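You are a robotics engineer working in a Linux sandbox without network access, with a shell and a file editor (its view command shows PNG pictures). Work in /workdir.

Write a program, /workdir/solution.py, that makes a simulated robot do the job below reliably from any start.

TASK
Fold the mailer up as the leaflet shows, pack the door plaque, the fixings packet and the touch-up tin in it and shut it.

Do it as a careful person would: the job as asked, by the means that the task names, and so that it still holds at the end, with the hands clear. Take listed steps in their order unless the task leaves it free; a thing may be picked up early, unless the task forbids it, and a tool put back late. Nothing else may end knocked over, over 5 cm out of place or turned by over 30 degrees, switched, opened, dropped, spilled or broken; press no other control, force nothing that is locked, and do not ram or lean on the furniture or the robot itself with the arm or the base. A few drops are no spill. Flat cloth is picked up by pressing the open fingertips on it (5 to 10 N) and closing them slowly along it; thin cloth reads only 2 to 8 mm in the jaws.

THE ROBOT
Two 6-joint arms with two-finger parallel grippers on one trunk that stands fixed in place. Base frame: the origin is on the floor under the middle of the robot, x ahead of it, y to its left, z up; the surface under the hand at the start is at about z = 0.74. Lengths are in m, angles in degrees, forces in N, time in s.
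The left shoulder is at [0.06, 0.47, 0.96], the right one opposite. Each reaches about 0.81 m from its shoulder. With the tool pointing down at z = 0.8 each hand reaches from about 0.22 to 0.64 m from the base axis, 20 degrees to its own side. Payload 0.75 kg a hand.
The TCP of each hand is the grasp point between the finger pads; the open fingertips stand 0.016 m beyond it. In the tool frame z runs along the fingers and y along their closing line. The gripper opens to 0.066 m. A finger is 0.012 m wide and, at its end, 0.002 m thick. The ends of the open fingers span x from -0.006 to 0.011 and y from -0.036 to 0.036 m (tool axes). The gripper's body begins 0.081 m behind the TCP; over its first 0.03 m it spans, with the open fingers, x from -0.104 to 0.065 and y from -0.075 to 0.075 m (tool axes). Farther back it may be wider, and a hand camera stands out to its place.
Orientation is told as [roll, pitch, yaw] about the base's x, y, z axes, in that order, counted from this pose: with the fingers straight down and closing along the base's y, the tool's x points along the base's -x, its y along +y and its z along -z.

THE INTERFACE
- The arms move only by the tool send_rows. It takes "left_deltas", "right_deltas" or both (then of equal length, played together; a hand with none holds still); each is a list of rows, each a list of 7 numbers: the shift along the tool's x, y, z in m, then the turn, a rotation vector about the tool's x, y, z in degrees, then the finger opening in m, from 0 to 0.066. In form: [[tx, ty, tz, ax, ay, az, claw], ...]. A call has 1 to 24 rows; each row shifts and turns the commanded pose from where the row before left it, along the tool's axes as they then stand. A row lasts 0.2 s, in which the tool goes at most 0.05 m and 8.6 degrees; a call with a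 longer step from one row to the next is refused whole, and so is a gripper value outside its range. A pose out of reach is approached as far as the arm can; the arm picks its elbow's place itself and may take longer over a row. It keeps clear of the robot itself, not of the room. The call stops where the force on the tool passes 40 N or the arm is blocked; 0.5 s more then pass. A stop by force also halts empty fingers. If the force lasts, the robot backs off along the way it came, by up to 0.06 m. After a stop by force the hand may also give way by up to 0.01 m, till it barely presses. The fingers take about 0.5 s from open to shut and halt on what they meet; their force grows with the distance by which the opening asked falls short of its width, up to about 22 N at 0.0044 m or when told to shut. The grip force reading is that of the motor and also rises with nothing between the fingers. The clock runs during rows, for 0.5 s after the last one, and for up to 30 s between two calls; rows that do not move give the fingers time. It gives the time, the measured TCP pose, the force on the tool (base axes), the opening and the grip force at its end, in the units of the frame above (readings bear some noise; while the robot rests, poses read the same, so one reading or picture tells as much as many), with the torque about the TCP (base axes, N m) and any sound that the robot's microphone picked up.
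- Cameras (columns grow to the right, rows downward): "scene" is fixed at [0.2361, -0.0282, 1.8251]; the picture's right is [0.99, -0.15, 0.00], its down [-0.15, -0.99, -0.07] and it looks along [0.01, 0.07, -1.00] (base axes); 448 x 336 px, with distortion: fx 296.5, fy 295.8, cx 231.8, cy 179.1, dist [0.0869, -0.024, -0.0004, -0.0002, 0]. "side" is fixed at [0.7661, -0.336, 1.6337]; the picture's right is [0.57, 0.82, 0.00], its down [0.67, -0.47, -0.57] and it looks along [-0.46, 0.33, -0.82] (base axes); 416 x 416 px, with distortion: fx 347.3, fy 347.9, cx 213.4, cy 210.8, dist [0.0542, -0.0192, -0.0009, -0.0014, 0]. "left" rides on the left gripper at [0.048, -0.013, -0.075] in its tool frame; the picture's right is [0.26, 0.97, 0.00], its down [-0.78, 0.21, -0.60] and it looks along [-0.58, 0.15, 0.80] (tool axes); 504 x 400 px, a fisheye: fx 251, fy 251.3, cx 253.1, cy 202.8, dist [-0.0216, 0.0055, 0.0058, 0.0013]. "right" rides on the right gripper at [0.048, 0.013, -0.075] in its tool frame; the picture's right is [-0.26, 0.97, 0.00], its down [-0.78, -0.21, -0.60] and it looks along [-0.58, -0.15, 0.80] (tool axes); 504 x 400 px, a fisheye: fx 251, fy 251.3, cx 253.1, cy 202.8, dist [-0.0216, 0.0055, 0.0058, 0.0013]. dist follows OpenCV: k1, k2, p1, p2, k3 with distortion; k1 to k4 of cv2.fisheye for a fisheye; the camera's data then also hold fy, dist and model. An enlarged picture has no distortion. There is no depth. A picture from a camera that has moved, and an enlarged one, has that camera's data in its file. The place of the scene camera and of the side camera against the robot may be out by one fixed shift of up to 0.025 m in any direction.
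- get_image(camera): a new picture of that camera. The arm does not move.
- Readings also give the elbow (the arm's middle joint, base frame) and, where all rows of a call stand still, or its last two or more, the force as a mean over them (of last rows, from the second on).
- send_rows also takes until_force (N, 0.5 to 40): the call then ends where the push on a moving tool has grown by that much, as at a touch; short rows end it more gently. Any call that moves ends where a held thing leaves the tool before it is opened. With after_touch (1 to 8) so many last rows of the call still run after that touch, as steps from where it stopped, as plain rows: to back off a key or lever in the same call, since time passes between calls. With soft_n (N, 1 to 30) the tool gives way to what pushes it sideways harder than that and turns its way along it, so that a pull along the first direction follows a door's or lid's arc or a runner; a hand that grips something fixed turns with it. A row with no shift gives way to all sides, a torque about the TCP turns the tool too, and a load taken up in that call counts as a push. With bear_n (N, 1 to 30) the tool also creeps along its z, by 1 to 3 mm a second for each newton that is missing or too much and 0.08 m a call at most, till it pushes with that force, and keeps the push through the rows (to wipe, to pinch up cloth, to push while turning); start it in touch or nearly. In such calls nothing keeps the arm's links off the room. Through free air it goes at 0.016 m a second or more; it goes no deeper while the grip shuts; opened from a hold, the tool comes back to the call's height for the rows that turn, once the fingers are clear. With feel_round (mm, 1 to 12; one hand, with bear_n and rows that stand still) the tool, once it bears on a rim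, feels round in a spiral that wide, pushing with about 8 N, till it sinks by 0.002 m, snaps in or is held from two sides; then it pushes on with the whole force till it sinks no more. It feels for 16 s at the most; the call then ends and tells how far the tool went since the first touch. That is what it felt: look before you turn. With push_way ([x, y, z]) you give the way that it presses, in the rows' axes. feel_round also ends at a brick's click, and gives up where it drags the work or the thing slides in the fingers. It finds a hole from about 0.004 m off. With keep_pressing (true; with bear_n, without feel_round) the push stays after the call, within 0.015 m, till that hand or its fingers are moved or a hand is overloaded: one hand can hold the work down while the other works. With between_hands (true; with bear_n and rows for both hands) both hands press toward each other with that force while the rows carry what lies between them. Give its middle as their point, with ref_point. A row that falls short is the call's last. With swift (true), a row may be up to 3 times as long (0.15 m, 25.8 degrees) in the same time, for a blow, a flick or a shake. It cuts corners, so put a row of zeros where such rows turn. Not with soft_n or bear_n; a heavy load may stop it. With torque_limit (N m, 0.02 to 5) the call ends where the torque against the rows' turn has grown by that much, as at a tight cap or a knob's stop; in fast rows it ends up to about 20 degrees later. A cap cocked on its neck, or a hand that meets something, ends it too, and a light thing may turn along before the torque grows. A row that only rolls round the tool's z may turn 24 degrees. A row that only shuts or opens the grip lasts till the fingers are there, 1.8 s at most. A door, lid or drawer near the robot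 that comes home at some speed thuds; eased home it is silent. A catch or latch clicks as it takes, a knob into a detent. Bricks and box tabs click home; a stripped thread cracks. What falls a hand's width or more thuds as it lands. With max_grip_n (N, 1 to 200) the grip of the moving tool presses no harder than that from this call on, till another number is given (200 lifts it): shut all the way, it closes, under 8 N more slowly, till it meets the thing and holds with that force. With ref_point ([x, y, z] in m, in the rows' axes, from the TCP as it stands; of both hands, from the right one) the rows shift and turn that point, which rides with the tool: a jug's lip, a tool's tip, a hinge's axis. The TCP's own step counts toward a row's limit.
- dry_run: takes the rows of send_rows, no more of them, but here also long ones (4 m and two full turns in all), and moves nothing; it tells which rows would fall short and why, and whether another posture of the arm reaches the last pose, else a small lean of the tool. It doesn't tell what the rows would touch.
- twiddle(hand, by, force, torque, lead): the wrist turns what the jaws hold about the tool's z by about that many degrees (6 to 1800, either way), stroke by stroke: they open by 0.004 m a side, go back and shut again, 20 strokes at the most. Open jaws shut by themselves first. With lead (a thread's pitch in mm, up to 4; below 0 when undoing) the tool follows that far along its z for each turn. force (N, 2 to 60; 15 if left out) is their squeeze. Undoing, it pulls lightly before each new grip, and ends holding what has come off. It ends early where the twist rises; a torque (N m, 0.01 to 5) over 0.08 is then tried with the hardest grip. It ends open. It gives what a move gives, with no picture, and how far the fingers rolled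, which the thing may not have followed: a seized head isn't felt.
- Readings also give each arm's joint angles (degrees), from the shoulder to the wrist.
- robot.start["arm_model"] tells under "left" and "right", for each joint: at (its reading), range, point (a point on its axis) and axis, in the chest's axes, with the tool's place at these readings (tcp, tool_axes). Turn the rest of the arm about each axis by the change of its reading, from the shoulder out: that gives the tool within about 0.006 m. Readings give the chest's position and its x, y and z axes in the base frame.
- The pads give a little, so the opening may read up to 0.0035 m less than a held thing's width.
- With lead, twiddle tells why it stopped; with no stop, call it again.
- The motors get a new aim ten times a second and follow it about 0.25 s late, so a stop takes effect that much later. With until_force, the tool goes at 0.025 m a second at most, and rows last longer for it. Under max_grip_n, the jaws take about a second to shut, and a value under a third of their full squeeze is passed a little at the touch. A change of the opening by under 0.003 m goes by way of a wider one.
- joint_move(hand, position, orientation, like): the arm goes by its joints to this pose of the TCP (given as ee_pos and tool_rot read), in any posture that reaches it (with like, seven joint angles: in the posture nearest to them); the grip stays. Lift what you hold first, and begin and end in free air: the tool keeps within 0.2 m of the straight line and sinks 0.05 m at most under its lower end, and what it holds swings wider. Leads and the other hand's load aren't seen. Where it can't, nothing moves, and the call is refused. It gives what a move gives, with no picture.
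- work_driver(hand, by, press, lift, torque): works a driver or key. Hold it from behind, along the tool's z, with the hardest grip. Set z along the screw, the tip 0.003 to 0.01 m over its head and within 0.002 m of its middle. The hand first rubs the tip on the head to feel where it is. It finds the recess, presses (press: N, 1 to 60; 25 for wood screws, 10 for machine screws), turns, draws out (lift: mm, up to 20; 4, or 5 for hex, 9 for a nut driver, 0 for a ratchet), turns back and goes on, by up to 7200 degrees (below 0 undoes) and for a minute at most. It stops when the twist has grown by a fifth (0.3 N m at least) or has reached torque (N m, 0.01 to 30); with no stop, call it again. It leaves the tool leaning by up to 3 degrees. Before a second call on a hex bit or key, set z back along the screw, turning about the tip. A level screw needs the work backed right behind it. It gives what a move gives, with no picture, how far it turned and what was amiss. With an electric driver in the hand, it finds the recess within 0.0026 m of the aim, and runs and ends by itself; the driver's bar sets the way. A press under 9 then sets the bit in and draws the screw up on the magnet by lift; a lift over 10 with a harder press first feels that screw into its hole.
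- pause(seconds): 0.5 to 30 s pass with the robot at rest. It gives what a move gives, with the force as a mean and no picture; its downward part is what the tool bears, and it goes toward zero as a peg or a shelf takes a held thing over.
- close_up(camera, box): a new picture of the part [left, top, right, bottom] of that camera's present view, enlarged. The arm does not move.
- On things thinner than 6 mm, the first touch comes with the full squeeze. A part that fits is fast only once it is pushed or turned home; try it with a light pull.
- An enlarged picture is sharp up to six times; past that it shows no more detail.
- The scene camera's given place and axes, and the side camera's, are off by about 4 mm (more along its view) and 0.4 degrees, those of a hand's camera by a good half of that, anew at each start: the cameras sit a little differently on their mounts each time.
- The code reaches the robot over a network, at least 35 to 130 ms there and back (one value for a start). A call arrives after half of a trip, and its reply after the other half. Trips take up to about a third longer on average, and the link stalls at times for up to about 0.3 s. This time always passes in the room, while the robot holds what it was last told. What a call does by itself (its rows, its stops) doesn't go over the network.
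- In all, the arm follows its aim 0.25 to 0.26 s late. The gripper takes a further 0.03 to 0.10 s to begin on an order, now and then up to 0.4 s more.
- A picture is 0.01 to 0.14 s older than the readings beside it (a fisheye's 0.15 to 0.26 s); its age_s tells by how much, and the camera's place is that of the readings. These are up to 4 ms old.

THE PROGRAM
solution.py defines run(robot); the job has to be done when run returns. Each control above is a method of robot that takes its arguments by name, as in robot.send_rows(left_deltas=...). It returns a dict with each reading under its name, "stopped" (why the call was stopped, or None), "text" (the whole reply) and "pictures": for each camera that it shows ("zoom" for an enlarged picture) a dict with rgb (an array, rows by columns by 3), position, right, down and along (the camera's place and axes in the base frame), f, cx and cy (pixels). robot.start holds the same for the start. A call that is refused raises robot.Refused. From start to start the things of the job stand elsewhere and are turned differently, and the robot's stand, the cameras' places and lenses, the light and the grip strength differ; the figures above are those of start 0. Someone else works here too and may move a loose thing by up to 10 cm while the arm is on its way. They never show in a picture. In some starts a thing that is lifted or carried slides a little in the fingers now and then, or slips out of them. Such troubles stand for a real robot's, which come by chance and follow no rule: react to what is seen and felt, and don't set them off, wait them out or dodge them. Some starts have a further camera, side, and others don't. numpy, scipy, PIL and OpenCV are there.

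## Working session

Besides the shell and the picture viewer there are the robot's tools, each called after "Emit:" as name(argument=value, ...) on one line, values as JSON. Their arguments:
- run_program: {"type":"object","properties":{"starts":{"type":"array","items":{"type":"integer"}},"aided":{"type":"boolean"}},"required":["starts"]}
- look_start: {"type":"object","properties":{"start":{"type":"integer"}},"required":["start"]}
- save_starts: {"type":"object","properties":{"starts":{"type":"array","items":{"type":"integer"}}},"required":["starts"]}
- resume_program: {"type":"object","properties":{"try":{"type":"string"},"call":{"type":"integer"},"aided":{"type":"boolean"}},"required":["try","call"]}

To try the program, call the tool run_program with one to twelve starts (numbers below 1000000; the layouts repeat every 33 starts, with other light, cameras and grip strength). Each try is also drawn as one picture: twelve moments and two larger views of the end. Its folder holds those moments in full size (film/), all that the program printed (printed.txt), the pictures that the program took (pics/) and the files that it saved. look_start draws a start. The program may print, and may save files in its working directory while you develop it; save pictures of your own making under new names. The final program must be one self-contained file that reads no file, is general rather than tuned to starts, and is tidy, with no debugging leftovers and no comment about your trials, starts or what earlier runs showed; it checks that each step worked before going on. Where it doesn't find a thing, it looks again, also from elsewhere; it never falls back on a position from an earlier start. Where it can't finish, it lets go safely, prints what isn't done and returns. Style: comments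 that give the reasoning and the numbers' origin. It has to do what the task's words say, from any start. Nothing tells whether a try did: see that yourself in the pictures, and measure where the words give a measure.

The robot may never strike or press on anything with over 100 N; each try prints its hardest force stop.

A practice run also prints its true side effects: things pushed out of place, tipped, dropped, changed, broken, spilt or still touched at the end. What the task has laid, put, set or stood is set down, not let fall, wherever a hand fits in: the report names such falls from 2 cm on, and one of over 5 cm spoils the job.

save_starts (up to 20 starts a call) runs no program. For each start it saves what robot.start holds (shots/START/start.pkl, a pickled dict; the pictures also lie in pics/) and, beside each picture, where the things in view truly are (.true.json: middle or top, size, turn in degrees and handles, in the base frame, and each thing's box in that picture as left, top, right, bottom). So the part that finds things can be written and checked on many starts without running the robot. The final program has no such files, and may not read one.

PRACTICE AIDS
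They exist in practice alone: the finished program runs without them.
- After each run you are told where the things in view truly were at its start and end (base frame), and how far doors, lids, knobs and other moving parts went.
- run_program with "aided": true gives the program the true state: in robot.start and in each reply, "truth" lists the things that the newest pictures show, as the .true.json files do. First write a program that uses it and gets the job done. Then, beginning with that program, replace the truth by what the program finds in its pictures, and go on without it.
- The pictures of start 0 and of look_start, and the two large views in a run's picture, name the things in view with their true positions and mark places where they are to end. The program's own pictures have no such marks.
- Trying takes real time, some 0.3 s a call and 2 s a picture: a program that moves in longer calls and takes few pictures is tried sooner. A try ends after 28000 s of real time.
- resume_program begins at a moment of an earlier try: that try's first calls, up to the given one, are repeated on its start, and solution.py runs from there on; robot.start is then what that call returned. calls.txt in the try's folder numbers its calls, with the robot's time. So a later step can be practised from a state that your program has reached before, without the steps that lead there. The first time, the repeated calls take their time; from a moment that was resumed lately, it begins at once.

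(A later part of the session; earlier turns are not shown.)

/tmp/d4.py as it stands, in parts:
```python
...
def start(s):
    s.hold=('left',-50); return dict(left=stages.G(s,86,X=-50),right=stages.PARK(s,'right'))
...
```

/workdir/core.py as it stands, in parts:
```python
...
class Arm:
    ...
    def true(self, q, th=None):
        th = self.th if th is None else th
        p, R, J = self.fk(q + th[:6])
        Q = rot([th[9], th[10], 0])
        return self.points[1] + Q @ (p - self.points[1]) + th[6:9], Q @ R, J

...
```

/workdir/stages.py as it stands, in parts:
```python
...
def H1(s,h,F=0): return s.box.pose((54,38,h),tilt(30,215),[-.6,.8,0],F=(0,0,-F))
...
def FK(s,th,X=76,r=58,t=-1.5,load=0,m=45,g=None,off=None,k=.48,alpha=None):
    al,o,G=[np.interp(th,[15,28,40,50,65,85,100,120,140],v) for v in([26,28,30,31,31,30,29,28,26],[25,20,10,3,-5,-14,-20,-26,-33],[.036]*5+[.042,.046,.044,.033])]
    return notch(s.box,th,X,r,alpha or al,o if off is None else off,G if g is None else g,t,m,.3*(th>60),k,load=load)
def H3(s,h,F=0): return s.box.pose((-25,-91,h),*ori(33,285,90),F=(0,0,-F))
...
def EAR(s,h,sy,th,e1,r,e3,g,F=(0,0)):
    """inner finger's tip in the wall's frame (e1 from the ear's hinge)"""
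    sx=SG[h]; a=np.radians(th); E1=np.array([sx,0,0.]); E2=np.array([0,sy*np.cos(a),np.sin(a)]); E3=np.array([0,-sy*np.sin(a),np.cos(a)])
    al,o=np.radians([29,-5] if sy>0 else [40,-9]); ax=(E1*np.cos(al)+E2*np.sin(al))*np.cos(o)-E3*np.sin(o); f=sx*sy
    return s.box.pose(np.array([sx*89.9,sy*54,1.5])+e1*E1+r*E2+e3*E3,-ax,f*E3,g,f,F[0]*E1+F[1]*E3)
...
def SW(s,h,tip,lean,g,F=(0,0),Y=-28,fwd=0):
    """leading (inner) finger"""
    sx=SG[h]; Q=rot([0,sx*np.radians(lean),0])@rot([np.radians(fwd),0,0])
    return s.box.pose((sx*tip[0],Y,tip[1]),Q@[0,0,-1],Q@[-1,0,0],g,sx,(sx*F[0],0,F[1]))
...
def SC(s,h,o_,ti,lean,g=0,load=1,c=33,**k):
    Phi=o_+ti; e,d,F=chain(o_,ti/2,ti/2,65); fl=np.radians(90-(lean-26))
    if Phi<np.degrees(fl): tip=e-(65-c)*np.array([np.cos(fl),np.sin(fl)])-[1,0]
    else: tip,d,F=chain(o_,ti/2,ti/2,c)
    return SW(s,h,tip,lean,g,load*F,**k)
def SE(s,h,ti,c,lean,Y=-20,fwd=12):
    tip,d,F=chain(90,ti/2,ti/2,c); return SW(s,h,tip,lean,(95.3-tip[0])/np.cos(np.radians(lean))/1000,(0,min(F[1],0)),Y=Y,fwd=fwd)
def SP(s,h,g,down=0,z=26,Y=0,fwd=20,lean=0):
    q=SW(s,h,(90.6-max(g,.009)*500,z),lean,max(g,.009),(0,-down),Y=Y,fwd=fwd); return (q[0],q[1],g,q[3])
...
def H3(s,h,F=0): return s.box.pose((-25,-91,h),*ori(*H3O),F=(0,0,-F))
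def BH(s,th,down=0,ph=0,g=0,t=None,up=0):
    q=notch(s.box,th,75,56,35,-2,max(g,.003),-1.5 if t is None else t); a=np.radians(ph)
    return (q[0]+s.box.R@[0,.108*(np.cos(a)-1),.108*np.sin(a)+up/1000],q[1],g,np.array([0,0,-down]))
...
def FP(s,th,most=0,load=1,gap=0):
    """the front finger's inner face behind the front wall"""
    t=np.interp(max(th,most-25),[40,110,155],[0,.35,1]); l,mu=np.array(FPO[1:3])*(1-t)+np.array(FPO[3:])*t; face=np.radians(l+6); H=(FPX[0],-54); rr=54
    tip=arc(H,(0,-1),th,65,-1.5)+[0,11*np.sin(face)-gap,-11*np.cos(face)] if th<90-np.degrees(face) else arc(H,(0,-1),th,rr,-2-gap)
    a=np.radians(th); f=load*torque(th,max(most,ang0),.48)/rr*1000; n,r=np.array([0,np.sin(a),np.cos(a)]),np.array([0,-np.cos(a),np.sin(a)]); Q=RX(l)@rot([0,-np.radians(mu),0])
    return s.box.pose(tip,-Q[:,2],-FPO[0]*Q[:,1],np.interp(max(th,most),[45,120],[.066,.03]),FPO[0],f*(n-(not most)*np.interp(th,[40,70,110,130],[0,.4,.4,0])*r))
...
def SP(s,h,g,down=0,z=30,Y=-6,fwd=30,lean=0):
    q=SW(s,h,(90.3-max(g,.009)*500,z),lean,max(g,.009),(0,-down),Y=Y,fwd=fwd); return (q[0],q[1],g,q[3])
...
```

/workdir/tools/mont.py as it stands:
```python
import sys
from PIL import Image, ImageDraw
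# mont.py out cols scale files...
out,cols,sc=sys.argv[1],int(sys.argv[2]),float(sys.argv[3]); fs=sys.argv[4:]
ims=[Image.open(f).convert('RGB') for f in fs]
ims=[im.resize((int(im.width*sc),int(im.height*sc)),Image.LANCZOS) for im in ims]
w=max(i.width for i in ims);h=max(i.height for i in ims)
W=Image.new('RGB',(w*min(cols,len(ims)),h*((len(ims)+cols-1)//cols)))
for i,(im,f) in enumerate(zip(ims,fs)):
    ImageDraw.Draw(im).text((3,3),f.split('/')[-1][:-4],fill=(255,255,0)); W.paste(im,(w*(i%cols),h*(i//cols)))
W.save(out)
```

```bash
cd /workdir; cat > /tmp/ov.py <<'E'
import pickle,json,glob,numpy as np,collections
np.set_printoptions(precision=2,suppress=True,linewidth=200)
O=collections.defaultdict(list)
for n in range(36):
    s=pickle.load(open(f'/workdir/shots/{n}/start.pkl','rb')); c=s['pictures']['scene']
    T={}
    for f in glob.glob(f'/workdir/shots/{n}/pics/*.true.json'):
        d=json.load(open(f)); d=d if isinstance(d,list) else d.get('things',d)
        for t in d: T[t['name']]=t
    for k,t in T.items():
        if not k.startswith('mailer '): O[k].append([*t['centre'],*t['size']] if 'centre' in t and 'size' in t else [0]*6)
    print(n,np.array(s['chest position']),c['position'],c['along'],round(c['f']),c['rgb'].shape[:2],'side' in s['pictures'],np.array(s['left_ee_pos']),np.array(s['right_ee_pos']))
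for k,v in O.items(): v=np.array(v); print(k,len(v),v.min(0).round(3).tolist(),v.max(0).round(3).tolist())
E
python3 /tmp/ov.py; python3 tools/mont.py view/a.png 4 0.8 shots/{0,3,5,8,9,12,14,17,22,25,28,31}/pics/000_scene.png
```

```text
0 [-0.   -0.    0.96] [ 0.24 -0.03  1.83] [ 0.01  0.07 -1.  ] 296 (336, 448) True [0.36 0.21 1.04] [ 0.27 -0.1   1.06]
1 [0.   0.   0.96] [0.25 0.28 1.71] [ 0.18 -0.29 -0.94] 417 (336, 448) True [0.29 0.05 1.05] [ 0.45 -0.28  0.98]
2 [-0.   -0.    0.96] [ 0.03 -0.12  2.05] [ 0.26  0.16 -0.95] 472 (336, 448) True [0.27 0.1  1.07] [ 0.37 -0.25  1.06]
3 [0.   0.   0.96] [ 0.24 -0.29  1.72] [ 0.13  0.32 -0.94] 294 (336, 448) True [0.28 0.06 1.06] [ 0.37 -0.2   1.  ]
4 [ 0.   -0.    0.96] [ 0.27 -0.34  1.75] [ 0.08  0.35 -0.93] 308 (336, 448) True [0.28 0.08 1.06] [ 0.35 -0.23  1.05]
5 [-0.    0.    0.96] [ 0.04 -0.19  1.76] [ 0.26  0.22 -0.94] 328 (336, 448) True [0.35 0.06 1.02] [ 0.43 -0.38  0.98]
6 [-0.    0.    0.96] [ 0.39 -0.19  2.17] [-0.02  0.14 -0.99] 423 (336, 448) True [0.28 0.06 1.05] [ 0.44 -0.27  1.  ]
7 [0.   0.   0.96] [ 0.02 -0.1   1.68] [ 0.36  0.07 -0.93] 394 (336, 448) True [0.35 0.08 1.03] [ 0.42 -0.35  1.08]
8 [0.   0.   0.96] [ 0.23 -0.15  1.78] [ 0.17  0.06 -0.98] 363 (336, 448) True [0.28 0.07 1.08] [ 0.38 -0.26  0.97]
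9 [ 0.   -0.    0.96] [ 0.07 -0.    1.66] [ 0.35  0.02 -0.94] 366 (336, 448) True [0.4  0.13 0.97] [ 0.37 -0.2   1.01]
10 [0.   0.   0.96] [-0.12 -0.15  2.09] [ 0.34  0.15 -0.93] 472 (336, 448) True [0.35 0.03 0.99] [ 0.42 -0.41  0.99]
11 [-0.   -0.    0.96] [-0.01  0.16  2.04] [ 0.32 -0.16 -0.93] 472 (336, 448) True [0.34 0.08 0.98] [ 0.37 -0.2   1.02]
12 [-0.   -0.    0.96] [0.23 0.01 1.76] [ 0.13 -0.01 -0.99] 364 (336, 448) True [0.35 0.06 1.  ] [ 0.34 -0.29  1.06]
13 [-0.   -0.    0.96] [ 0.14 -0.1   1.76] [ 0.11  0.14 -0.98] 316 (336, 448) True [0.35 0.03 1.02] [ 0.35 -0.29  1.05]
14 [-0.    0.    0.96] [ 0.2  -0.15  1.78] [ 0.17  0.13 -0.98] 310 (336, 448) True [0.33 0.14 1.02] [ 0.37 -0.19  1.  ]
15 [-0.    0.    0.96] [0.19 0.16 1.79] [ 0.12 -0.21 -0.97] 363 (336, 448) True [0.34 0.1  1.03] [ 0.32 -0.16  1.06]
16 [-0.   -0.    0.96] [ 0.2  -0.02  1.75] [ 0.2  -0.03 -0.98] 399 (336, 448) True [0.35 0.05 0.99] [ 0.39 -0.29  0.98]
17 [-0.   -0.    0.96] [ 0.1  -0.21  1.71] [ 0.25  0.2  -0.95] 295 (336, 448) True [0.28 0.08 1.07] [ 0.37 -0.29  1.  ]
18 [ 0.   -0.    0.96] [0.11 0.03 1.75] [ 0.28 -0.05 -0.96] 376 (336, 448) True [0.35 0.05 0.98] [ 0.42 -0.29  1.01]
19 [-0.    0.    0.96] [ 0.16 -0.2   1.79] [ 0.13  0.2  -0.97] 331 (336, 448) True [0.28 0.06 1.05] [ 0.34 -0.24  1.04]
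20 [-0.   -0.    0.96] [0.09 0.16 1.77] [ 0.34 -0.08 -0.94] 410 (336, 448) True [0.33 0.13 1.03] [ 0.39 -0.15  0.98]
21 [-0.    0.    0.96] [ 0.22 -0.01  1.78] [ 0.17  0.07 -0.98] 393 (336, 448) True [0.35 0.08 1.02] [ 0.38 -0.25  1.06]
22 [-0.   -0.    0.96] [0.26 0.23 1.68] [ 0.17 -0.1  -0.98] 324 (336, 448) True [0.43 0.38 0.99] [ 0.34 -0.08  1.02]
23 [-0.   -0.    0.96] [0.   0.2  2.06] [ 0.33 -0.08 -0.94] 472 (336, 448) True [0.33 0.12 1.01] [ 0.33 -0.13  1.03]
24 [0.   0.   0.96] [ 0.06 -0.06  2.06] [ 0.26  0.06 -0.96] 472 (336, 448) True [0.35 0.06 1.03] [ 0.42 -0.24  0.99]
25 [0.   0.   0.96] [0.14 0.21 1.76] [ 0.27 -0.09 -0.96] 381 (336, 448) True [0.36 0.21 1.  ] [ 0.33 -0.14  1.05]
26 [-0.   -0.    0.96] [-0.05 -0.25  2.03] [ 0.28  0.24 -0.93] 472 (336, 448) True [0.35 0.08 1.02] [ 0.34 -0.24  1.08]
27 [-0.   -0.    0.96] [0.09 0.07 1.74] [ 0.23 -0.09 -0.97] 306 (336, 448) True [0.4  0.12 0.97] [ 0.37 -0.26  1.06]
28 [-0.   -0.    0.96] [ 0.19 -0.16  1.71] [ 0.16  0.23 -0.96] 291 (336, 448) True [0.38 0.18 1.  ] [ 0.33 -0.12  1.  ]
29 [0.   0.   0.96] [ 0.07 -0.17  1.77] [ 0.28  0.24 -0.93] 400 (336, 448) True [0.28 0.07 1.05] [ 0.35 -0.32  1.04]
30 [ 0.   -0.    0.96] [ 0.05 -0.31  2.05] [ 0.26  0.3  -0.92] 472 (336, 448) True [0.34 0.1  1.  ] [ 0.37 -0.19  1.01]
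31 [ 0.   -0.    0.96] [ 0.02 -0.21  2.12] [ 0.3   0.13 -0.94] 472 (336, 448) True [0.28 0.07 1.07] [ 0.42 -0.25  1.01]
32 [ 0.   -0.    0.96] [-0.11  0.06  2.08] [ 0.4  -0.08 -0.91] 472 (336, 448) True [0.34 0.1  1.02] [ 0.4  -0.31  1.  ]
33 [-0.   -0.    0.96] [ 0.08 -0.1   2.15] [ 0.14  0.11 -0.98] 389 (336, 448) True [0.38 0.18 0.99] [ 0.33 -0.12  1.03]
34 [-0.   -0.    0.96] [ 0.24 -0.3   1.73] [ 0.17  0.29 -0.94] 363 (336, 448) True [0.35 0.05 0.98] [ 0.32 -0.26  1.07]
35 [ 0.   -0.    0.96] [ 0.51 -0.03  1.75] [-0.17  0.04 -0.98] 319 (336, 448) True [0.28 0.07 1.05] [ 0.32 -0.16  1.07]
mailer 36 [0.265, -0.115, 0.741, 0.186, 0.108, 0.003] [0.39, 0.137, 0.742, 0.186, 0.108, 0.003]
door plaque 36 [0.3, 0.224, 0.748, 0.11, 0.055, 0.016] [0.577, 0.452, 0.748, 0.11, 0.055, 0.016]
fixings packet 36 [0.263, -0.427, 0.748, 0.065, 0.04, 0.016] [0.599, -0.137, 0.748, 0.065, 0.04, 0.016]
touch-up tin 36 [0.256, -0.452, 0.748, 0.046, 0.046, 0.016] [0.615, -0.042, 0.748, 0.046, 0.046, 0.016]
```

View /workdir/view/a.png

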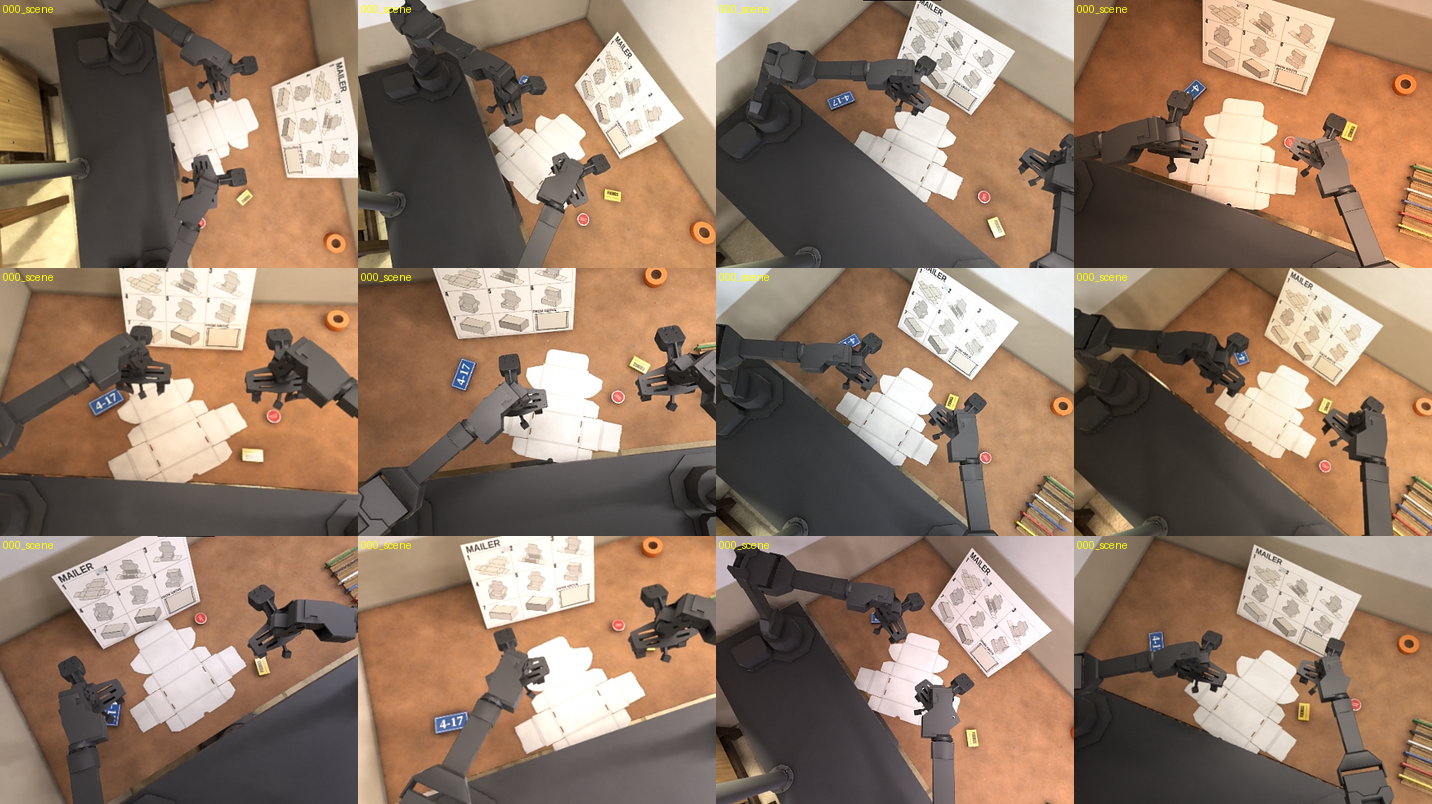

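```bash
cd /workdir; python3 - <<'E'
import stages,inspect
for n in 'place H1 hold1 FK BH fork shift carry2 H3 lift2 mix FP front3 EAR ear earFL earBL earBR earFR chain SW SC SE SP rolled hook hookL hookR roll rollL click slide'.split():
    f=getattr(stages,n); print(n,f.__code__.co_firstlineno,end='; ')
print(); print(stages.H3O,stages.WORK,stages.FPX,stages.FPO,stages.TFA,stages.WGA,stages.PKL,stages.PKS,stages.LPO,stages.BSO,stages.CX)
E
cat runs/085_start27/printed.txt | cut -c1-210 | head -70; cat runs/081_start27/printed.txt | cut -c1-200 | head -20;  cat runs/079_start27/printed.txt | cut -c1-200 | head -24; cat runs/078_start27/printed.txt | cut -c1-200 | head -20
```

```text
place 3; H1 8; hold1 9; FK 28; BH 167; fork 170; shift 177; carry2 181; H3 166; lift2 185; mix 194; FP 197; front3 204; EAR 55; ear 60; earFL 214; earBL 215; earBR 257; earFR 249; chain 76; SW 82; SC 116; SE 121; SP 242; rolled 125; hook 216; hookL 221; hookR 381; roll 225; rollL 231; click 361; slide 374; 
[29, 186, 35] [0.395, 0.01, -97] [25] [-1, 8, 5, 24, 22] [85, -1] [25, -5] [12, 10] [1, -1] [[82, 152, 0], [55, 160, 0]] [55, 24, 0] [20]
front 86.6
== fr call 65
behind 115s L[-134,-79,34] R[73,55,58] M[1,0,1]+1 t0 earFL=-12.9 lid=7.9
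120 118s L[-73,-27,32] R[73,55,58] M[2,-1,2]+2 t0 earFL=120.2 front=86.6 lid=8.1 wingL=0
shut 121s L[-72,-40,30] R[74,57,58] M[3,0,1]+2 t0 earFL=143.9 front=94.2 lid=8.2
0.0166
held 123s L[-66,-45,29] R[74,56,58] M[3,0,2]+2 t0 earFL=159.7 front=92.2 lid=8.2
rest 126s L[-169,-38,79] R[74,56,58] M[3,0,2]+2 t0 earFL=86.7 lid=8.2
== earFL call 74
front 92.2
== fr call 78
behind 130s L[-130,71,29] R[72,55,58] M[0,0,2]+0 t0 back=88.7 earBL=0.1 lid=8.2 wingL=0
120 133s L[-74,26,33] R[72,54,58] M[1,-2,2]+1 t0 back=88.7 earBL=125.9 lid=8.2 wingL=0
shut 134s L[-67,44,31] R[73,54,58] M[0,-1,2]+0 t0 back=88.6 earBL=162.7 lid=8.3 wingL=-0.9
0.0147
held 137s L[-67,44,30] R[72,55,58] M[0,-1,2]+0 t0 back=88.6 earBL=163.2 lid=8.3 wingL=-0.9
rest 140s L[-170,37,80] R[72,54,58] M[0,-1,2]+0 t0 back=88.7 earBL=92 lid=8.3 wingL=0.2
== earBL call 86
front 92.2
== fr call 90
lifted 145s L[-243,20,9]F[-1,-12,7] M[0,-5,28]+1 t24 back=44.8 innerL=-0.1 outerL=0.1 topL=0.5
under 147s L[-218,20,6]F[-1,-11,8] M[0,-4,29]+1 t25 back=44.6 earBL=92 innerL=-0.1 outerL=0.1 topL=0.5
lowered 150s L[-212,23,15]F[-3,6,-9] M[5,-5,2]+1 t0 back=84.3 innerL=6.1 outerL=8.6 topL=6.6
== hookL call 98
front 92.2
== fr call 102
130 152s L[-88,-27,101]F[4,13,-7] M[3,-5,2]+3 t0 back=85.1 earBL=92 earFL=88.8 innerL=4.4 outerL=86.1 topL=13.9
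225 155s L[-62,-22,37]F[-10,-10,6] M[3,-5,2]+3 t0 back=85.5 earBL=92 earFL=89.5 front=84.3 innerL=56.3 outerL=89.7 topL=92.8
258 158s L[-77,-13,39]F[16,14,-8] M[-1,-1,4]+1 t2 back=85.6 earBL=89.3 earFL=89.3 front=84.5 innerL=85.4 outerL=89 topL=82.3
== rollL call 107
front 84.5
== fr call 111
pinched 161s L[-86,5,34]F[-6,-3,17] M[-6,7,2]-5 t0 back=87.7 earBL=89.4 earFL=89.4 front=84.5 innerL=100.2 outerL=89.4 topL=72.9
0.014
rocked 164s L[-86,4,32]F[-18,-15,29] M[-2,5,5]-3 t2 back=85.1 earBL=89.5 earFL=89.5 front=84.5 innerL=101.9 outerL=90 topL=78.4
   >> 165.9 ['heard: click, click']
rocked 166s L[-86,-1,24]F[-8,-8,24] M[-1,2,1]-2 t0 back=87 earBL=90 earFL=90 front=84.5 innerL=99 outerL=90.4 topL=81.4
open 168s L[-82,4,30]F[-2,-1,-9] M[0,-1,2]-0 t0 back=87 earBL=89.5 earFL=89.4 innerL=98.1 outerL=89.6 topL=81.2
holds 171s L[-83,-6,32]F[11,10,16] M[2,-7,1]+4 t0 back=87.7 earBL=89.5 earFL=89.4 innerL=98.7 outerL=89.6 topL=81.7
let go 174s L[-83,-7,31]F[7,7,19] M[2,-10,3]+2 t1 back=87.7 earBL=89.5 earFL=89.5 front=84.5 innerL=97.3 outerL=89.7 topL=83.1
== clickL call 123
behind 182s L[-90,6,31] R[132,72,28] M[0,-1,3]-1 t1 back=86.2 earBR=0 wingR=-1.4
120 186s L[-90,6,32] R[74,27,32] M[0,-2,3]-1 t1 back=84.8 earBR=123.3 wingR=-1.4
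shut 188s L[-91,6,31] R[66,42,28] M[-1,-2,2]-1 t1 back=83 earBR=156.9 wingR=-1.4
0.0149
held 190s L[-91,5,31] R[66,43,28] M[-1,-2,2]-1 t1 back=83 earBR=157.9 wingR=-1.4
rest 193s L[-91,5,31] R[169,38,78] M[-1,-2,2]-1 t1 back=83 wingR=-1.4
== earBR call 133
   >> 203.6 ["right hand out of reach, approached as far as the arm can: row 3 (row 3: the arm would meet the robot's body; short by 0.008 m and 0.0 degrees)"]
   >> 204.3 ["right hand out of reach, approached as far as the arm can: row 1 (row 1: the arm would meet the robot's body; short by 0.023 m and 0.0 degrees)"]
behind 204s L[-90,6,31] R[164,-78,50] M[0,-1,2]-0 t0 earFR=-10.8 front=84.4
   >> 205.2 ["right hand out of reach, approached as far as the arm can: row 1 (row 1: the arm would meet the robot's body; short by 0.023 m and 1.0 degrees)"]
120 205s L[-90,6,31] R[162,-70,50] M[0,-1,2]-0 t0 earFR=-10.8 front=84.4
   >> 206.0 ["right hand out of reach, approached as far as the arm can: row 1 (row 1: the arm would meet the robot's body; short by 0.022 m and 1.0 degrees)"]
shut 206s L[-90,6,31] R[163,-83,50] M[0,-1,2]-0 t0 earFR=-10.8 front=84.4
0.0311
held 209s L[-90,6,31] R[163,-82,50] M[0,-1,2]-0 t0 earFR=-10.8 front=84.4
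rest 212s L[-93,7,31] R[168,-41,78] M[-4,0,2]-0 t0 earFR=63.8 front=86.2
== earFR call 143
lifted 217s R[240,-27,9]F[4,-6,8] M[-8,-10,23]+0 t14 back=83 front=86.2 innerR=0.9 topR=0.8
under 219s R[217,-27,4]F[5,-5,7] M[-8,-10,24]+0 t14 back=83 front=86.2 innerR=0.9 outerR=0 topR=0.8
   >> 221.1 ['stopped in row 9 (left hand): the force on the tool passed its limit at 40 N (the readings are from after the stop); the commanded pose is now the measured one']
lowered 221s R[211,-27,11]F[-1,1,1] M[-6,-10,2]+0 t0 back=83 front=86.2 innerR=6.1 outerR=7.7 topR=6.5
== hookR call 151
130 224s R[91,-25,94]F[10,-3,5] M[-1,0,2]-0 t0 earBR=89.1 earFR=63.8 innerR=11.2 outerR=11.6 topR=100.3
   >> 224.9 ["right hand out of reach, approached as far as the arm can: row 2 (row 2: the arm can't take that pose from this posture; short by 0.003 m and 2.0 degrees)"]
225 225s R[74,-25,85]F[14,-5,8] M[-1,0,2]-0 t0 earBR=89.1 earFR=65.8 innerR=10 outerR=12.9 topR=115.4
   >> 225.7 ["right hand out of reach, approached as far as the arm can: row 1 (row 1: the arm can't take that pose from this posture; short by 0.011 m and 6.0 degrees)"]
258 226s R[82,-25,77]F[13,-5,9] M[-1,0,2]-0 t0 earBR=89.1 earFR=81.1 innerR=8.6 outerR=20.6 topR=115.7
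== rollR call 156
behind 90s L[23,-120,20]F[2,2,5] R[73,90,46]F[-5,7,16] M[0,0,2]-0 t0 back=51.8 earFL=0.1 earFR=0.3 front=29.8 lid=10.4
90 93s L[25,-51,58]F[6,0,5] R[73,91,45]F[0,-1,16] M[0,1,5]-1 t4 back=54.5 earFL=0.1 earFR=0.3 front=88.8 lid=10.5
125 94s L[19,-24,39]F[18,9,-6] R[74,92,44]F[1,0,16] M[-2,4,2]-2 t0 back=49.9 earFL=0.1 earFR=0.2 front=128.5 lid=10.5 outerL=0.4
151 96s L[21,-11,30]F[-3,-10,25] R[77,95,44]F[3,2,17] M[0,7,1]-3 t0 back=49.6 earFL=-15.5 earFR=-15.5 front=145.4 lid=10.5 outerL=0
held 101s L[21,-10,27]F[-2,-7,19] R[77,96,43]F[3,3,16] M[0,7,1]-3 t0 back=49.3 earFL=-34.2 earFR=-34.2 front=150.4 lid=10.5 outerL=0
raised 106s L[21,-19,42]F[0,-1,-8] R[76,57,58]F[-3,2,28] M[1,4,2]-2 t0 back=89.2 earFL=-14.3 earFR=-14.3 front=130.7 lid=7.6
rest 108s L[5,-67,105]F[12,8,-6] R[76,57,58]F[-2,2,30] M[2,4,2]-1 t0 back=89 earFL=-14.3 earFR=-14.3 front=86.7 lid=7.7
== front3 call 61
behind 115s L[-132,-81,34] R[73,54,58] M[1,-1,1]+0 t0 earFL=-14 lid=7.8
120 118s L[-73,-28,31] R[73,54,58] M[2,-2,2]+1 t0 earFL=122.3 front=88.9 lid=8.2 wingL=0
shut 120s L[-73,-39,31] R[74,55,58] M[2,-1,1]+1 t0 earFL=139 front=93.8 lid=8.2
0.0182
held 122s L[-72,-39,30] R[74,55,58] M[2,-1,1]+1 t0 earFL=140.9 front=93.9 lid=8.2
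rest 125s L[-169,-38,79] R[74,55,58] M[3,0,2]+1 t0 earFL=79.9 lid=8.2 wingL=0
== earFL call 70
behind 129s L[-130,71,29] R[72,55,58] M[1,0,2]+0 t0 back=88.8 earBL=0.1 lid=8.2 wingL=0
120 132s L[-75,26,33] R[73,54,58] M[1,-2,2]+1 t0 back=88.8 earBL=125.3 lid=8.3 wingL=0
shut 134s L[-67,44,30] R[73,55,58] M[1,0,2]+0 t0 back=88.7 earBL=160.6 lid=8.3 wingL=-0.5
0.0151
held 136s L[-67,44,31] R[73,55,58] M[1,0,2]+0 t0 back=88.7 earBL=161.2 lid=8.4 wingL=-0.4
off 67s L[-31,0,91]F[9,14,-7] R[73,87,48]F[1,-4,5] M[1,0,2]+0 t0 back=54.6 earBR=1.4 front=0.2 lid=7.2 wingR=-1.4
carried 70s L[15,-79,91]F[10,9,-6] R[75,80,48]F[-7,13,-6] M[4,-8,1]+1 t0 back=55.5 earBR=1.4 front=0.9 lid=8.8 wingR=-1.4
== carry2 call 39
held 75s L[-27,-92,5]F[1,-2,18] R[72,86,48]F[-5,9,-6] M[0,0,1]+0 t0 back=56.2 earBR=1.4 front=0 lid=8.8 wingR=-1.4
60 80s L[-27,-93,5]F[1,-1,19] R[74,-7,153]F[-14,11,-9] M[0,-28,49]-1 t61 back=34.7 earBR=1.3 front=60.2 lid=7.3 wingR=-1.4
off 84s L[-72,-99,101]F[10,10,-8] R[75,12,141]F[6,-9,3] M[3,-30,46]+0 t45 back=42.7 earBR=1.3 front=39.2 lid=7.3 wingR=-1.4
down 88s L[-73,-100,102]F[8,9,-6] R[75,85,45]F[-7,12,14] M[1,-3,2]-2 t0 back=51.6 earBR=1.3 front=29.9 lid=10.6 wingR=-1.4
== lift2 call 48
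behind 90s L[23,-120,20]F[3,3,4] R[73,90,45]F[-2,3,15] M[0,0,2]-0 t0 back=51.1 earFL=0.1 earFR=0.3 front=29.9 lid=10.6
90 93s L[25,-50,57]F[0,-6,4] R[74,91,44]F[-1,2,15] M[0,1,4]-0 t3 back=53.4 earFL=0.1 earFR=0.3 front=90.4 lid=10.7
125 95s L[19,-24,39]F[17,9,-6] R[74,92,44]F[-1,2,15] M[0,2,2]-1 t0 back=50.1 earFL=0.1 earFR=0.1 front=130.3 lid=10.7 outerL=0.2
151 97s L[22,-11,30]F[-4,-9,26] R[78,96,44]F[2,4,16] M[2,6,1]-2 t0 back=49.9 earFL=-16.3 earFR=-16.3 front=145.7 lid=10.8 outerL=0
held 99s L[22,-9,27]F[-2,-7,20] R[78,96,44]F[1,5,17] M[2,6,1]-2 t0 back=49.7 earFL=-29.9 earFR=-29.9 front=149.5 lid=10.8 outerL=0
raised 104s L[21,-19,42]F[6,3,-7] R[77,58,58]F[-2,3,27] M[2,5,2]-2 t0 back=89.3 earFL=-11.7 earFR=-11.7 front=129.5 lid=7.6
rest 106s L[6,-67,107]F[14,9,-5] R[77,58,58]F[-1,2,29] M[2,5,2]-1 t0 back=89.1 earFL=-11.7 earFR=-11.7 front=83.9 lid=7.6
== front3 call 61
behind 113s L[-131,-80,32] R[73,54,58] M[0,0,2]+0 t0 earFL=-10.5 lid=7.7
120 116s L[-74,-28,33] R[73,54,58] M[1,-1,2]+0 t0 earFL=123.7 front=86.7 lid=7.7
shut 118s L[-71,-40,30] R[73,54,58] M[1,-1,1]+0 t0 earFL=149.3 front=94.8 lid=7.8
0.0163
held 121s L[-67,-45,30] R[73,54,58] M[1,-2,2]+0 t0 earFL=158.2 front=91.4 lid=7.8
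rest 124s L[-169,-42,80] R[73,54,58] M[1,-2,2]+0 t0 earFL=87.3 lid=7.8
== earFL call 70
behind 127s L[-131,71,29] R[73,54,58] M[0,0,2]-0 t0 back=89 earBL=0.1 lid=7.8 wingL=0
under 35s R[108,201,2] M[-1,-2,1]+0 t0 back=0 earBR=0.1 front=0.2 lid=6.7 wingR=-1.3
30 37s R[110,182,64] M[-1,-2,1]+0 t0 back=13.5 earBR=0.1 front=0.2 lid=20.8 wingR=9.7
70 41s R[110,106,135] M[-1,-2,1]+0 t0 back=54.3 earBR=0.1 front=0.2 lid=22.3 wingR=11.2
rest 44s R[120,204,90] M[-1,-2,1]+0 t0 back=23.1 earBR=0.1 front=0.2 lid=10.5 wingR=1.4
== back2 call 25
in 58s L[56,38,6]F[4,2,24] R[73,121,22]F[13,-3,19] M[0,0,1]+0 t0 back=25.3 earBR=0.1 front=0.2 lid=10.5 wingR=3.4
raised 60s L[56,38,6]F[3,1,24] R[74,81,52]F[-6,12,-10] M[0,0,1]+0 t0 back=61.9 earBR=1.4 front=0.2 lid=9.9 wingR=1.3
pinched 63s L[56,38,6]F[4,2,24] R[72,86,48]F[2,-7,6] M[0,0,1]+0 t0 back=55.6 earBR=1.4 front=0.2 lid=6.8 wingR=-1.4
0.002
== fork call 35
off 67s L[-31,0,91]F[8,14,-6] R[73,87,48]F[4,-6,6] M[1,0,2]+0 t0 back=54.5 earBR=1.4 front=0.3 lid=7.3 wingR=-1.4
carried 70s L[18,-69,91]F[12,9,-5] R[74,81,48]F[-7,13,-4] M[4,-7,1]+1 t0 back=55.9 earBR=1.4 front=1.1 lid=8.5 wingR=-1.4
== carry2 call 39
held 74s L[-27,-92,5]F[3,4,20] R[72,86,48]F[-5,10,-5] M[0,-1,1]+0 t0 back=56.4 earBR=1.4 front=0 lid=8.5 wingR=-1.4
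60 80s L[-27,-93,5]F[4,2,19] R[74,-7,152]F[-11,11,-8] M[1,-28,49]+0 t60 back=35.1 earBR=1.4 front=59.9 lid=7.3 wingR=-1.4
off 83s L[-72,-99,100]F[11,9,-7] R[75,12,142]F[6,-8,3] M[3,-30,46]+0 t45 back=42.3 earBR=1.3 front=39.6 lid=7.3 wingR=-1.4
down 87s L[-73,-100,101]F[8,7,-8] R[78,83,40]F[-5,11,18] M[3,-11,2]-2 t0 back=44 earBR=1.3 front=29.8 lid=17.1 wingR=3.1
== lift2 call 48
behind 90s L[23,-120,20]F[3,3,6] R[73,97,39]F[-8,15,17] M[0,0,2]-0 t0 back=43.6 earFL=0.1 earFR=0.3 front=29.8 lid=17.3
90 92s L[25,-52,57]F[10,0,4] R[73,98,38]F[-6,13,16] M[-1,0,5]-0 t4 back=47.2 earFL=0.1 earFR=0.3 front=88.3 lid=17.5
```

```bash
cd /workdir; cat runs/086_start27/printed.txt | cut -c1-190 | head -52; cat runs/041_start27/printed.txt | cut -c1-200 | head -12; head -c 900 runs/096_start27/calls.txt; python3 - <<'E'
import pickle
s=pickle.load(open('/workdir/shots/27/start.pkl','rb')); print([k for k in s]); print({k:(v if k!='rgb' else v.shape) for k,v in s['pictures']['scene'].items()})
E
```

```text
RESUME MISMATCH 0.0010000000000000009
slid 177s L[-92,8,30] R[170,16,114] M[-3,2,2]+0 t0 back=82.6 earBL=89.5 earFL=89.5 front=83.2 innerL=100.4 outerL=89.7 wingR=-1.4
== slideL call 126
behind 185s L[-89,5,30] R[132,74,26] M[-1,0,2]-0 t0 back=82.6 earBR=-0 wingR=-1.4
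120 188s L[-90,5,30] R[74,30,33] M[-1,0,2]-0 t0 back=82.6 earBR=121.2 wingR=-1.4
shut 191s L[-90,5,30] R[66,45,29] M[-1,0,1]-0 t0 back=82.6 earBR=155.8 wingR=-1.4
0.0149
held 193s L[-90,5,30] R[66,45,29] M[-1,0,2]-0 t0 back=82.6 earBR=156.2 wingR=-1.4
rest 196s L[-90,5,30] R[168,46,79] M[-1,0,2]-0 t0 back=82.6 earBR=88.2 wingR=-1.4
== earBR call 135
behind 206s L[-89,5,30] R[133,-78,29] M[-1,-1,1]-0 t0 earFR=-10.9 front=83.2
120 209s L[-90,5,30] R[73,-28,33] M[-2,0,1]-0 t0 earFR=122.2 front=83.2
shut 212s L[-90,6,30] R[65,-42,30] M[-2,0,1]+1 t0 earFR=157.5 front=85.4
0.0149
held 214s L[-90,5,30] R[65,-42,30] M[-2,0,1]+1 t0 earFR=157.4 front=85.4
rest 217s L[-90,5,30] R[171,-42,79] M[-2,0,1]+1 t0 earFR=89.1 front=85.4
== earFR call 145
lifted 222s R[240,-22,14]F[2,-13,16] M[-7,1,24]+0 t14 back=82.6 front=85.4 innerR=0.8 topR=0.6
under 223s R[218,-20,14]F[9,-9,17] M[-7,1,24]+0 t14 back=82.6 front=85.4 innerR=0.8 outerR=0.2 topR=0.6
lowered 226s R[211,-22,15]F[3,3,-8] M[-5,1,1]-1 t0 back=82.6 front=85.4 innerR=6 outerR=8.6 topR=6.5
== hookR call 153
130 228s R[87,-29,95]F[2,-1,-3] M[-1,-1,1]-0 t0 earBR=88.7 earFR=89.1 innerR=7.1 outerR=86 topR=19.6
225 230s R[60,-24,31]F[9,-8,4] M[-1,-1,1]-0 t0 earBR=89.7 earFR=89.7 front=85.4 innerR=66.6 outerR=90.1 topR=83.4
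   >> 232.6 ['stopped in row 8 (right hand): the held thing left the tool; the commanded pose is now the measured one']
258 234s R[81,-17,35]F[-15,9,-6] M[1,1,2]+1 t0 earBR=89.4 earFR=89.4 innerR=104.8 outerR=89.5 topR=68
== rollR call 159
pinched 237s R[84,0,31]F[-4,2,18] M[0,1,1]+1 t0 earBR=89.5 earFR=89.5 innerR=110.6 outerR=90 topR=69.4
0.0082
   >> 239.5 ['heard: click, click']
rocked 240s R[84,-2,29]F[12,-8,28] M[1,0,1]+0 t0 earBR=90 earFR=90 innerR=100.2 outerR=90.4 topR=80.2
open 242s R[79,3,33]F[2,-1,-8] M[1,0,1]+0 t0 earBR=89.4 earFR=89.4 innerR=100.7 outerR=89.6 topR=78.6
== clickR call 167
slid 246s L[-90,6,30] R[84,2,102] M[-1,2,2]+1 t0 earBL=89.5 earBR=89.4 earFL=89.5 earFR=89.4 innerL=100 innerR=100.7 outerL=90 outerR=89.6 topL=80.4 topR=78.6 wingR=-1.3
== slideL2 call 170
forked 257s L[-89,5,30]F[2,2,22] R[55,59,194]F[3,-5,4] M[-1,0,2]+0 t0 back=82.8 lid=8.7 tuck=-1.3
bent 263s L[-89,5,30]F[1,2,22] R[57,134,140]F[1,-9,10] M[-1,1,1]+0 t0 back=82.4 lid=-48.6 tuck=101.6
eased 266s L[-89,5,30]F[1,2,22] R[57,104,187]F[5,-6,-1] M[-1,1,2]+0 t0 back=82.5 lid=-14.2 tuck=36.1
rest 268s L[-89,5,30]F[0,2,23] R[138,101,188]F[-4,13,-9] M[-1,-1,1]-1 t0 back=82.5 lid=-20.3 tuck=44.6
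== tuck1 call 183
behind 279s L[-89,5,30] R[121,104,121] M[0,0,1]-0 t0 back=82.6 wingL=0.2 wingR=8.5
bent 282s L[-90,5,29] R[92,46,148] M[0,-1,5]-0 t2 back=82.7 lid=0.6 wingL=0.2 wingR=62.2
rest 284s L[-89,5,29] R[140,100,120] M[0,-1,3]-0 t1 back=82.7 wingL=0.2 wingR=29.8
== wingR call 192
holds 294s L[-89,5,29] R[88,-4,31] M[0,0,1]+0 t0 earBL=89.4 earBR=89.5 earFL=89.4 earFR=89.5 front=85.3 innerL=99.3 innerR=101.6 outerL=89.6 outerR=89.9 topL=81 topR=78.8
== holdR call 195
free 297s L[-90,-46,99] R[88,-4,31] M[0,0,2]+0 t0 earBR=89.5 earFL=89.4 earFR=89.5 front=85.3 innerL=99.2 innerR=101.4 outerL=89.6 outerR=89.9 topL=80.1 topR=79 wingR=29.7
== unholdL call 198
behind 307s L[-123,85,129] R[88,-4,31] M[0,0,2]+0 t0 back=82.7 wingL=3 wingR=29.7
bent 310s L[-92,19,134] R[88,-5,31] M[0,-1,3]+0 t1 wingL=79 wingR=29.7
rest 311s L[-138,80,130] R[89,-5,31] M[0,-1,3]+0 t1 back=82.7 wingL=39.6 wingR=29.7
== wingL call 207
free 314s L[-138,83,130] R[89,-44,104] M[0,0,1]+1 t0 earBL=89.4 earBR=89.4 earFR=89.4 front=85.3 innerR=100.9 outerL=89.6 outerR=89.6 topL=80.1 topR=78.4 wingL=39.5 wingR=29.7
dragged 9s L[-116,39,3] R[111,45,3] M[-3,6,1]+4 t0 
at [0.305, -0.026, 0.74] -111.4
== place call 6
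held 22s L[56,38,6]F[14,16,21] R[107,195,14]F[11,-7,3] M[0,0,1]+0 t0 
== hold1 call 15
dig 26s R[111,205,1] M[0,0,1]+0 t0 back=0 earBR=0.1 front=0.1 lid=-0 wingR=-0
up 30s R[110,183,70] M[0,-1,1]+0 t0 back=9.1 earBR=0.1 front=0.1 lid=27.7 wingR=14.5
let go 32s R[113,211,20] M[-1,-2,1]+0 t0 back=0 earBR=0.1 front=0.1 lid=6.3 wingR=-1.3
== back1 call 18
under 35s R[108,201,2] M[-1,-2,1]+0 t0 back=0 earBR=0.1 front=0.1 lid=6.3 wingR=-1.3
30 37s R[109,181,66] M[-1,-2,1]+0 t0 back=14.4 earBR=0.1 front=0.1 lid=20.7 wingR=10
58 41s R[108,131,121] M[-1,-2,1]+0 t0 back=43.4 earBR=0.1 front=0.1 lid=21.4 wingR=11.8
1 1.5 s send_rows
2 4.2 s send_rows
3 5.2 s send_rows
4 6.7 s send_rows
5 9.0 s send_rows
6 11.2 s send_rows
7 14.7 s send_rows
8 14.8 s get_image
9 14.9 s get_image
10 15.9 s send_rows
11 16.9 s send_rows
12 17.9 s send_rows
13 18.9 s send_rows
14 19.9 s send_rows
15 22.1 s send_rows
16 25.9 s send_rows
17 29.9 s send_rows
18 31.7 s send_rows
19 34.7 s send_rows
20 36.7 s send_rows
21 41.4 s send_rows
22 44.2 s send_rows
23 45.2 s send_rows
24 45.2 s get_image
25 45.3 s get_image
26 50.8 s send_rows
27 52.1 s send_rows
28 53.7 s send_rows
29 54.7 s send_rows
30 55.7 s send_rows
31 57.7 s send_rows
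32 60.3 s send_rows
33 62.9 s send_rows
34 63.0 s get_image
35 63.1 s get_image
36 67.2 s send_rows
37 70.3 s send_rows
38 70.3 s get_image
39 70.4 s get_image
40 72.2 s send_rows
41 74.6 s send_rows
42 80.1 s send_rows
43 80.1 s get_image
44 80.2 s get_image
45 83.5 s send_rows
46 87.3 s send['stopped', 'text', 'time', 'left_ee_pos', 'left_tool_rot', 'left_wrist_force', 'left_torque', 'left_opening', 'left_gripper_force', 'left_joint angles', 'left_elbow', 'right_ee_pos', 'right_tool_rot', 'right_wrist_force', 'right_torque', 'right_opening', 'right_gripper_force', 'right_joint angles', 'right_elbow', 'chest position', 'chest axes', 'pictures', 'arm_model']
{'position': array([0.0855, 0.0653, 1.7376]), 'right': array([-0.3584, -0.9336,  0.    ]), 'down': array([-0.9036,  0.3469, -0.2512]), 'along': array([ 0.2345, -0.09  , -0.9679]), 'f': 306.1, 'cx': 231.8, 'cy': 179.1, 'fy': 305.4, 'dist': array([ 0.0869, -0.024 , -0.0004, -0.0002,  0.    ]), 'model': 'radial', 'age_s': 0.084, 'rgb': (336, 448, 3)}
```

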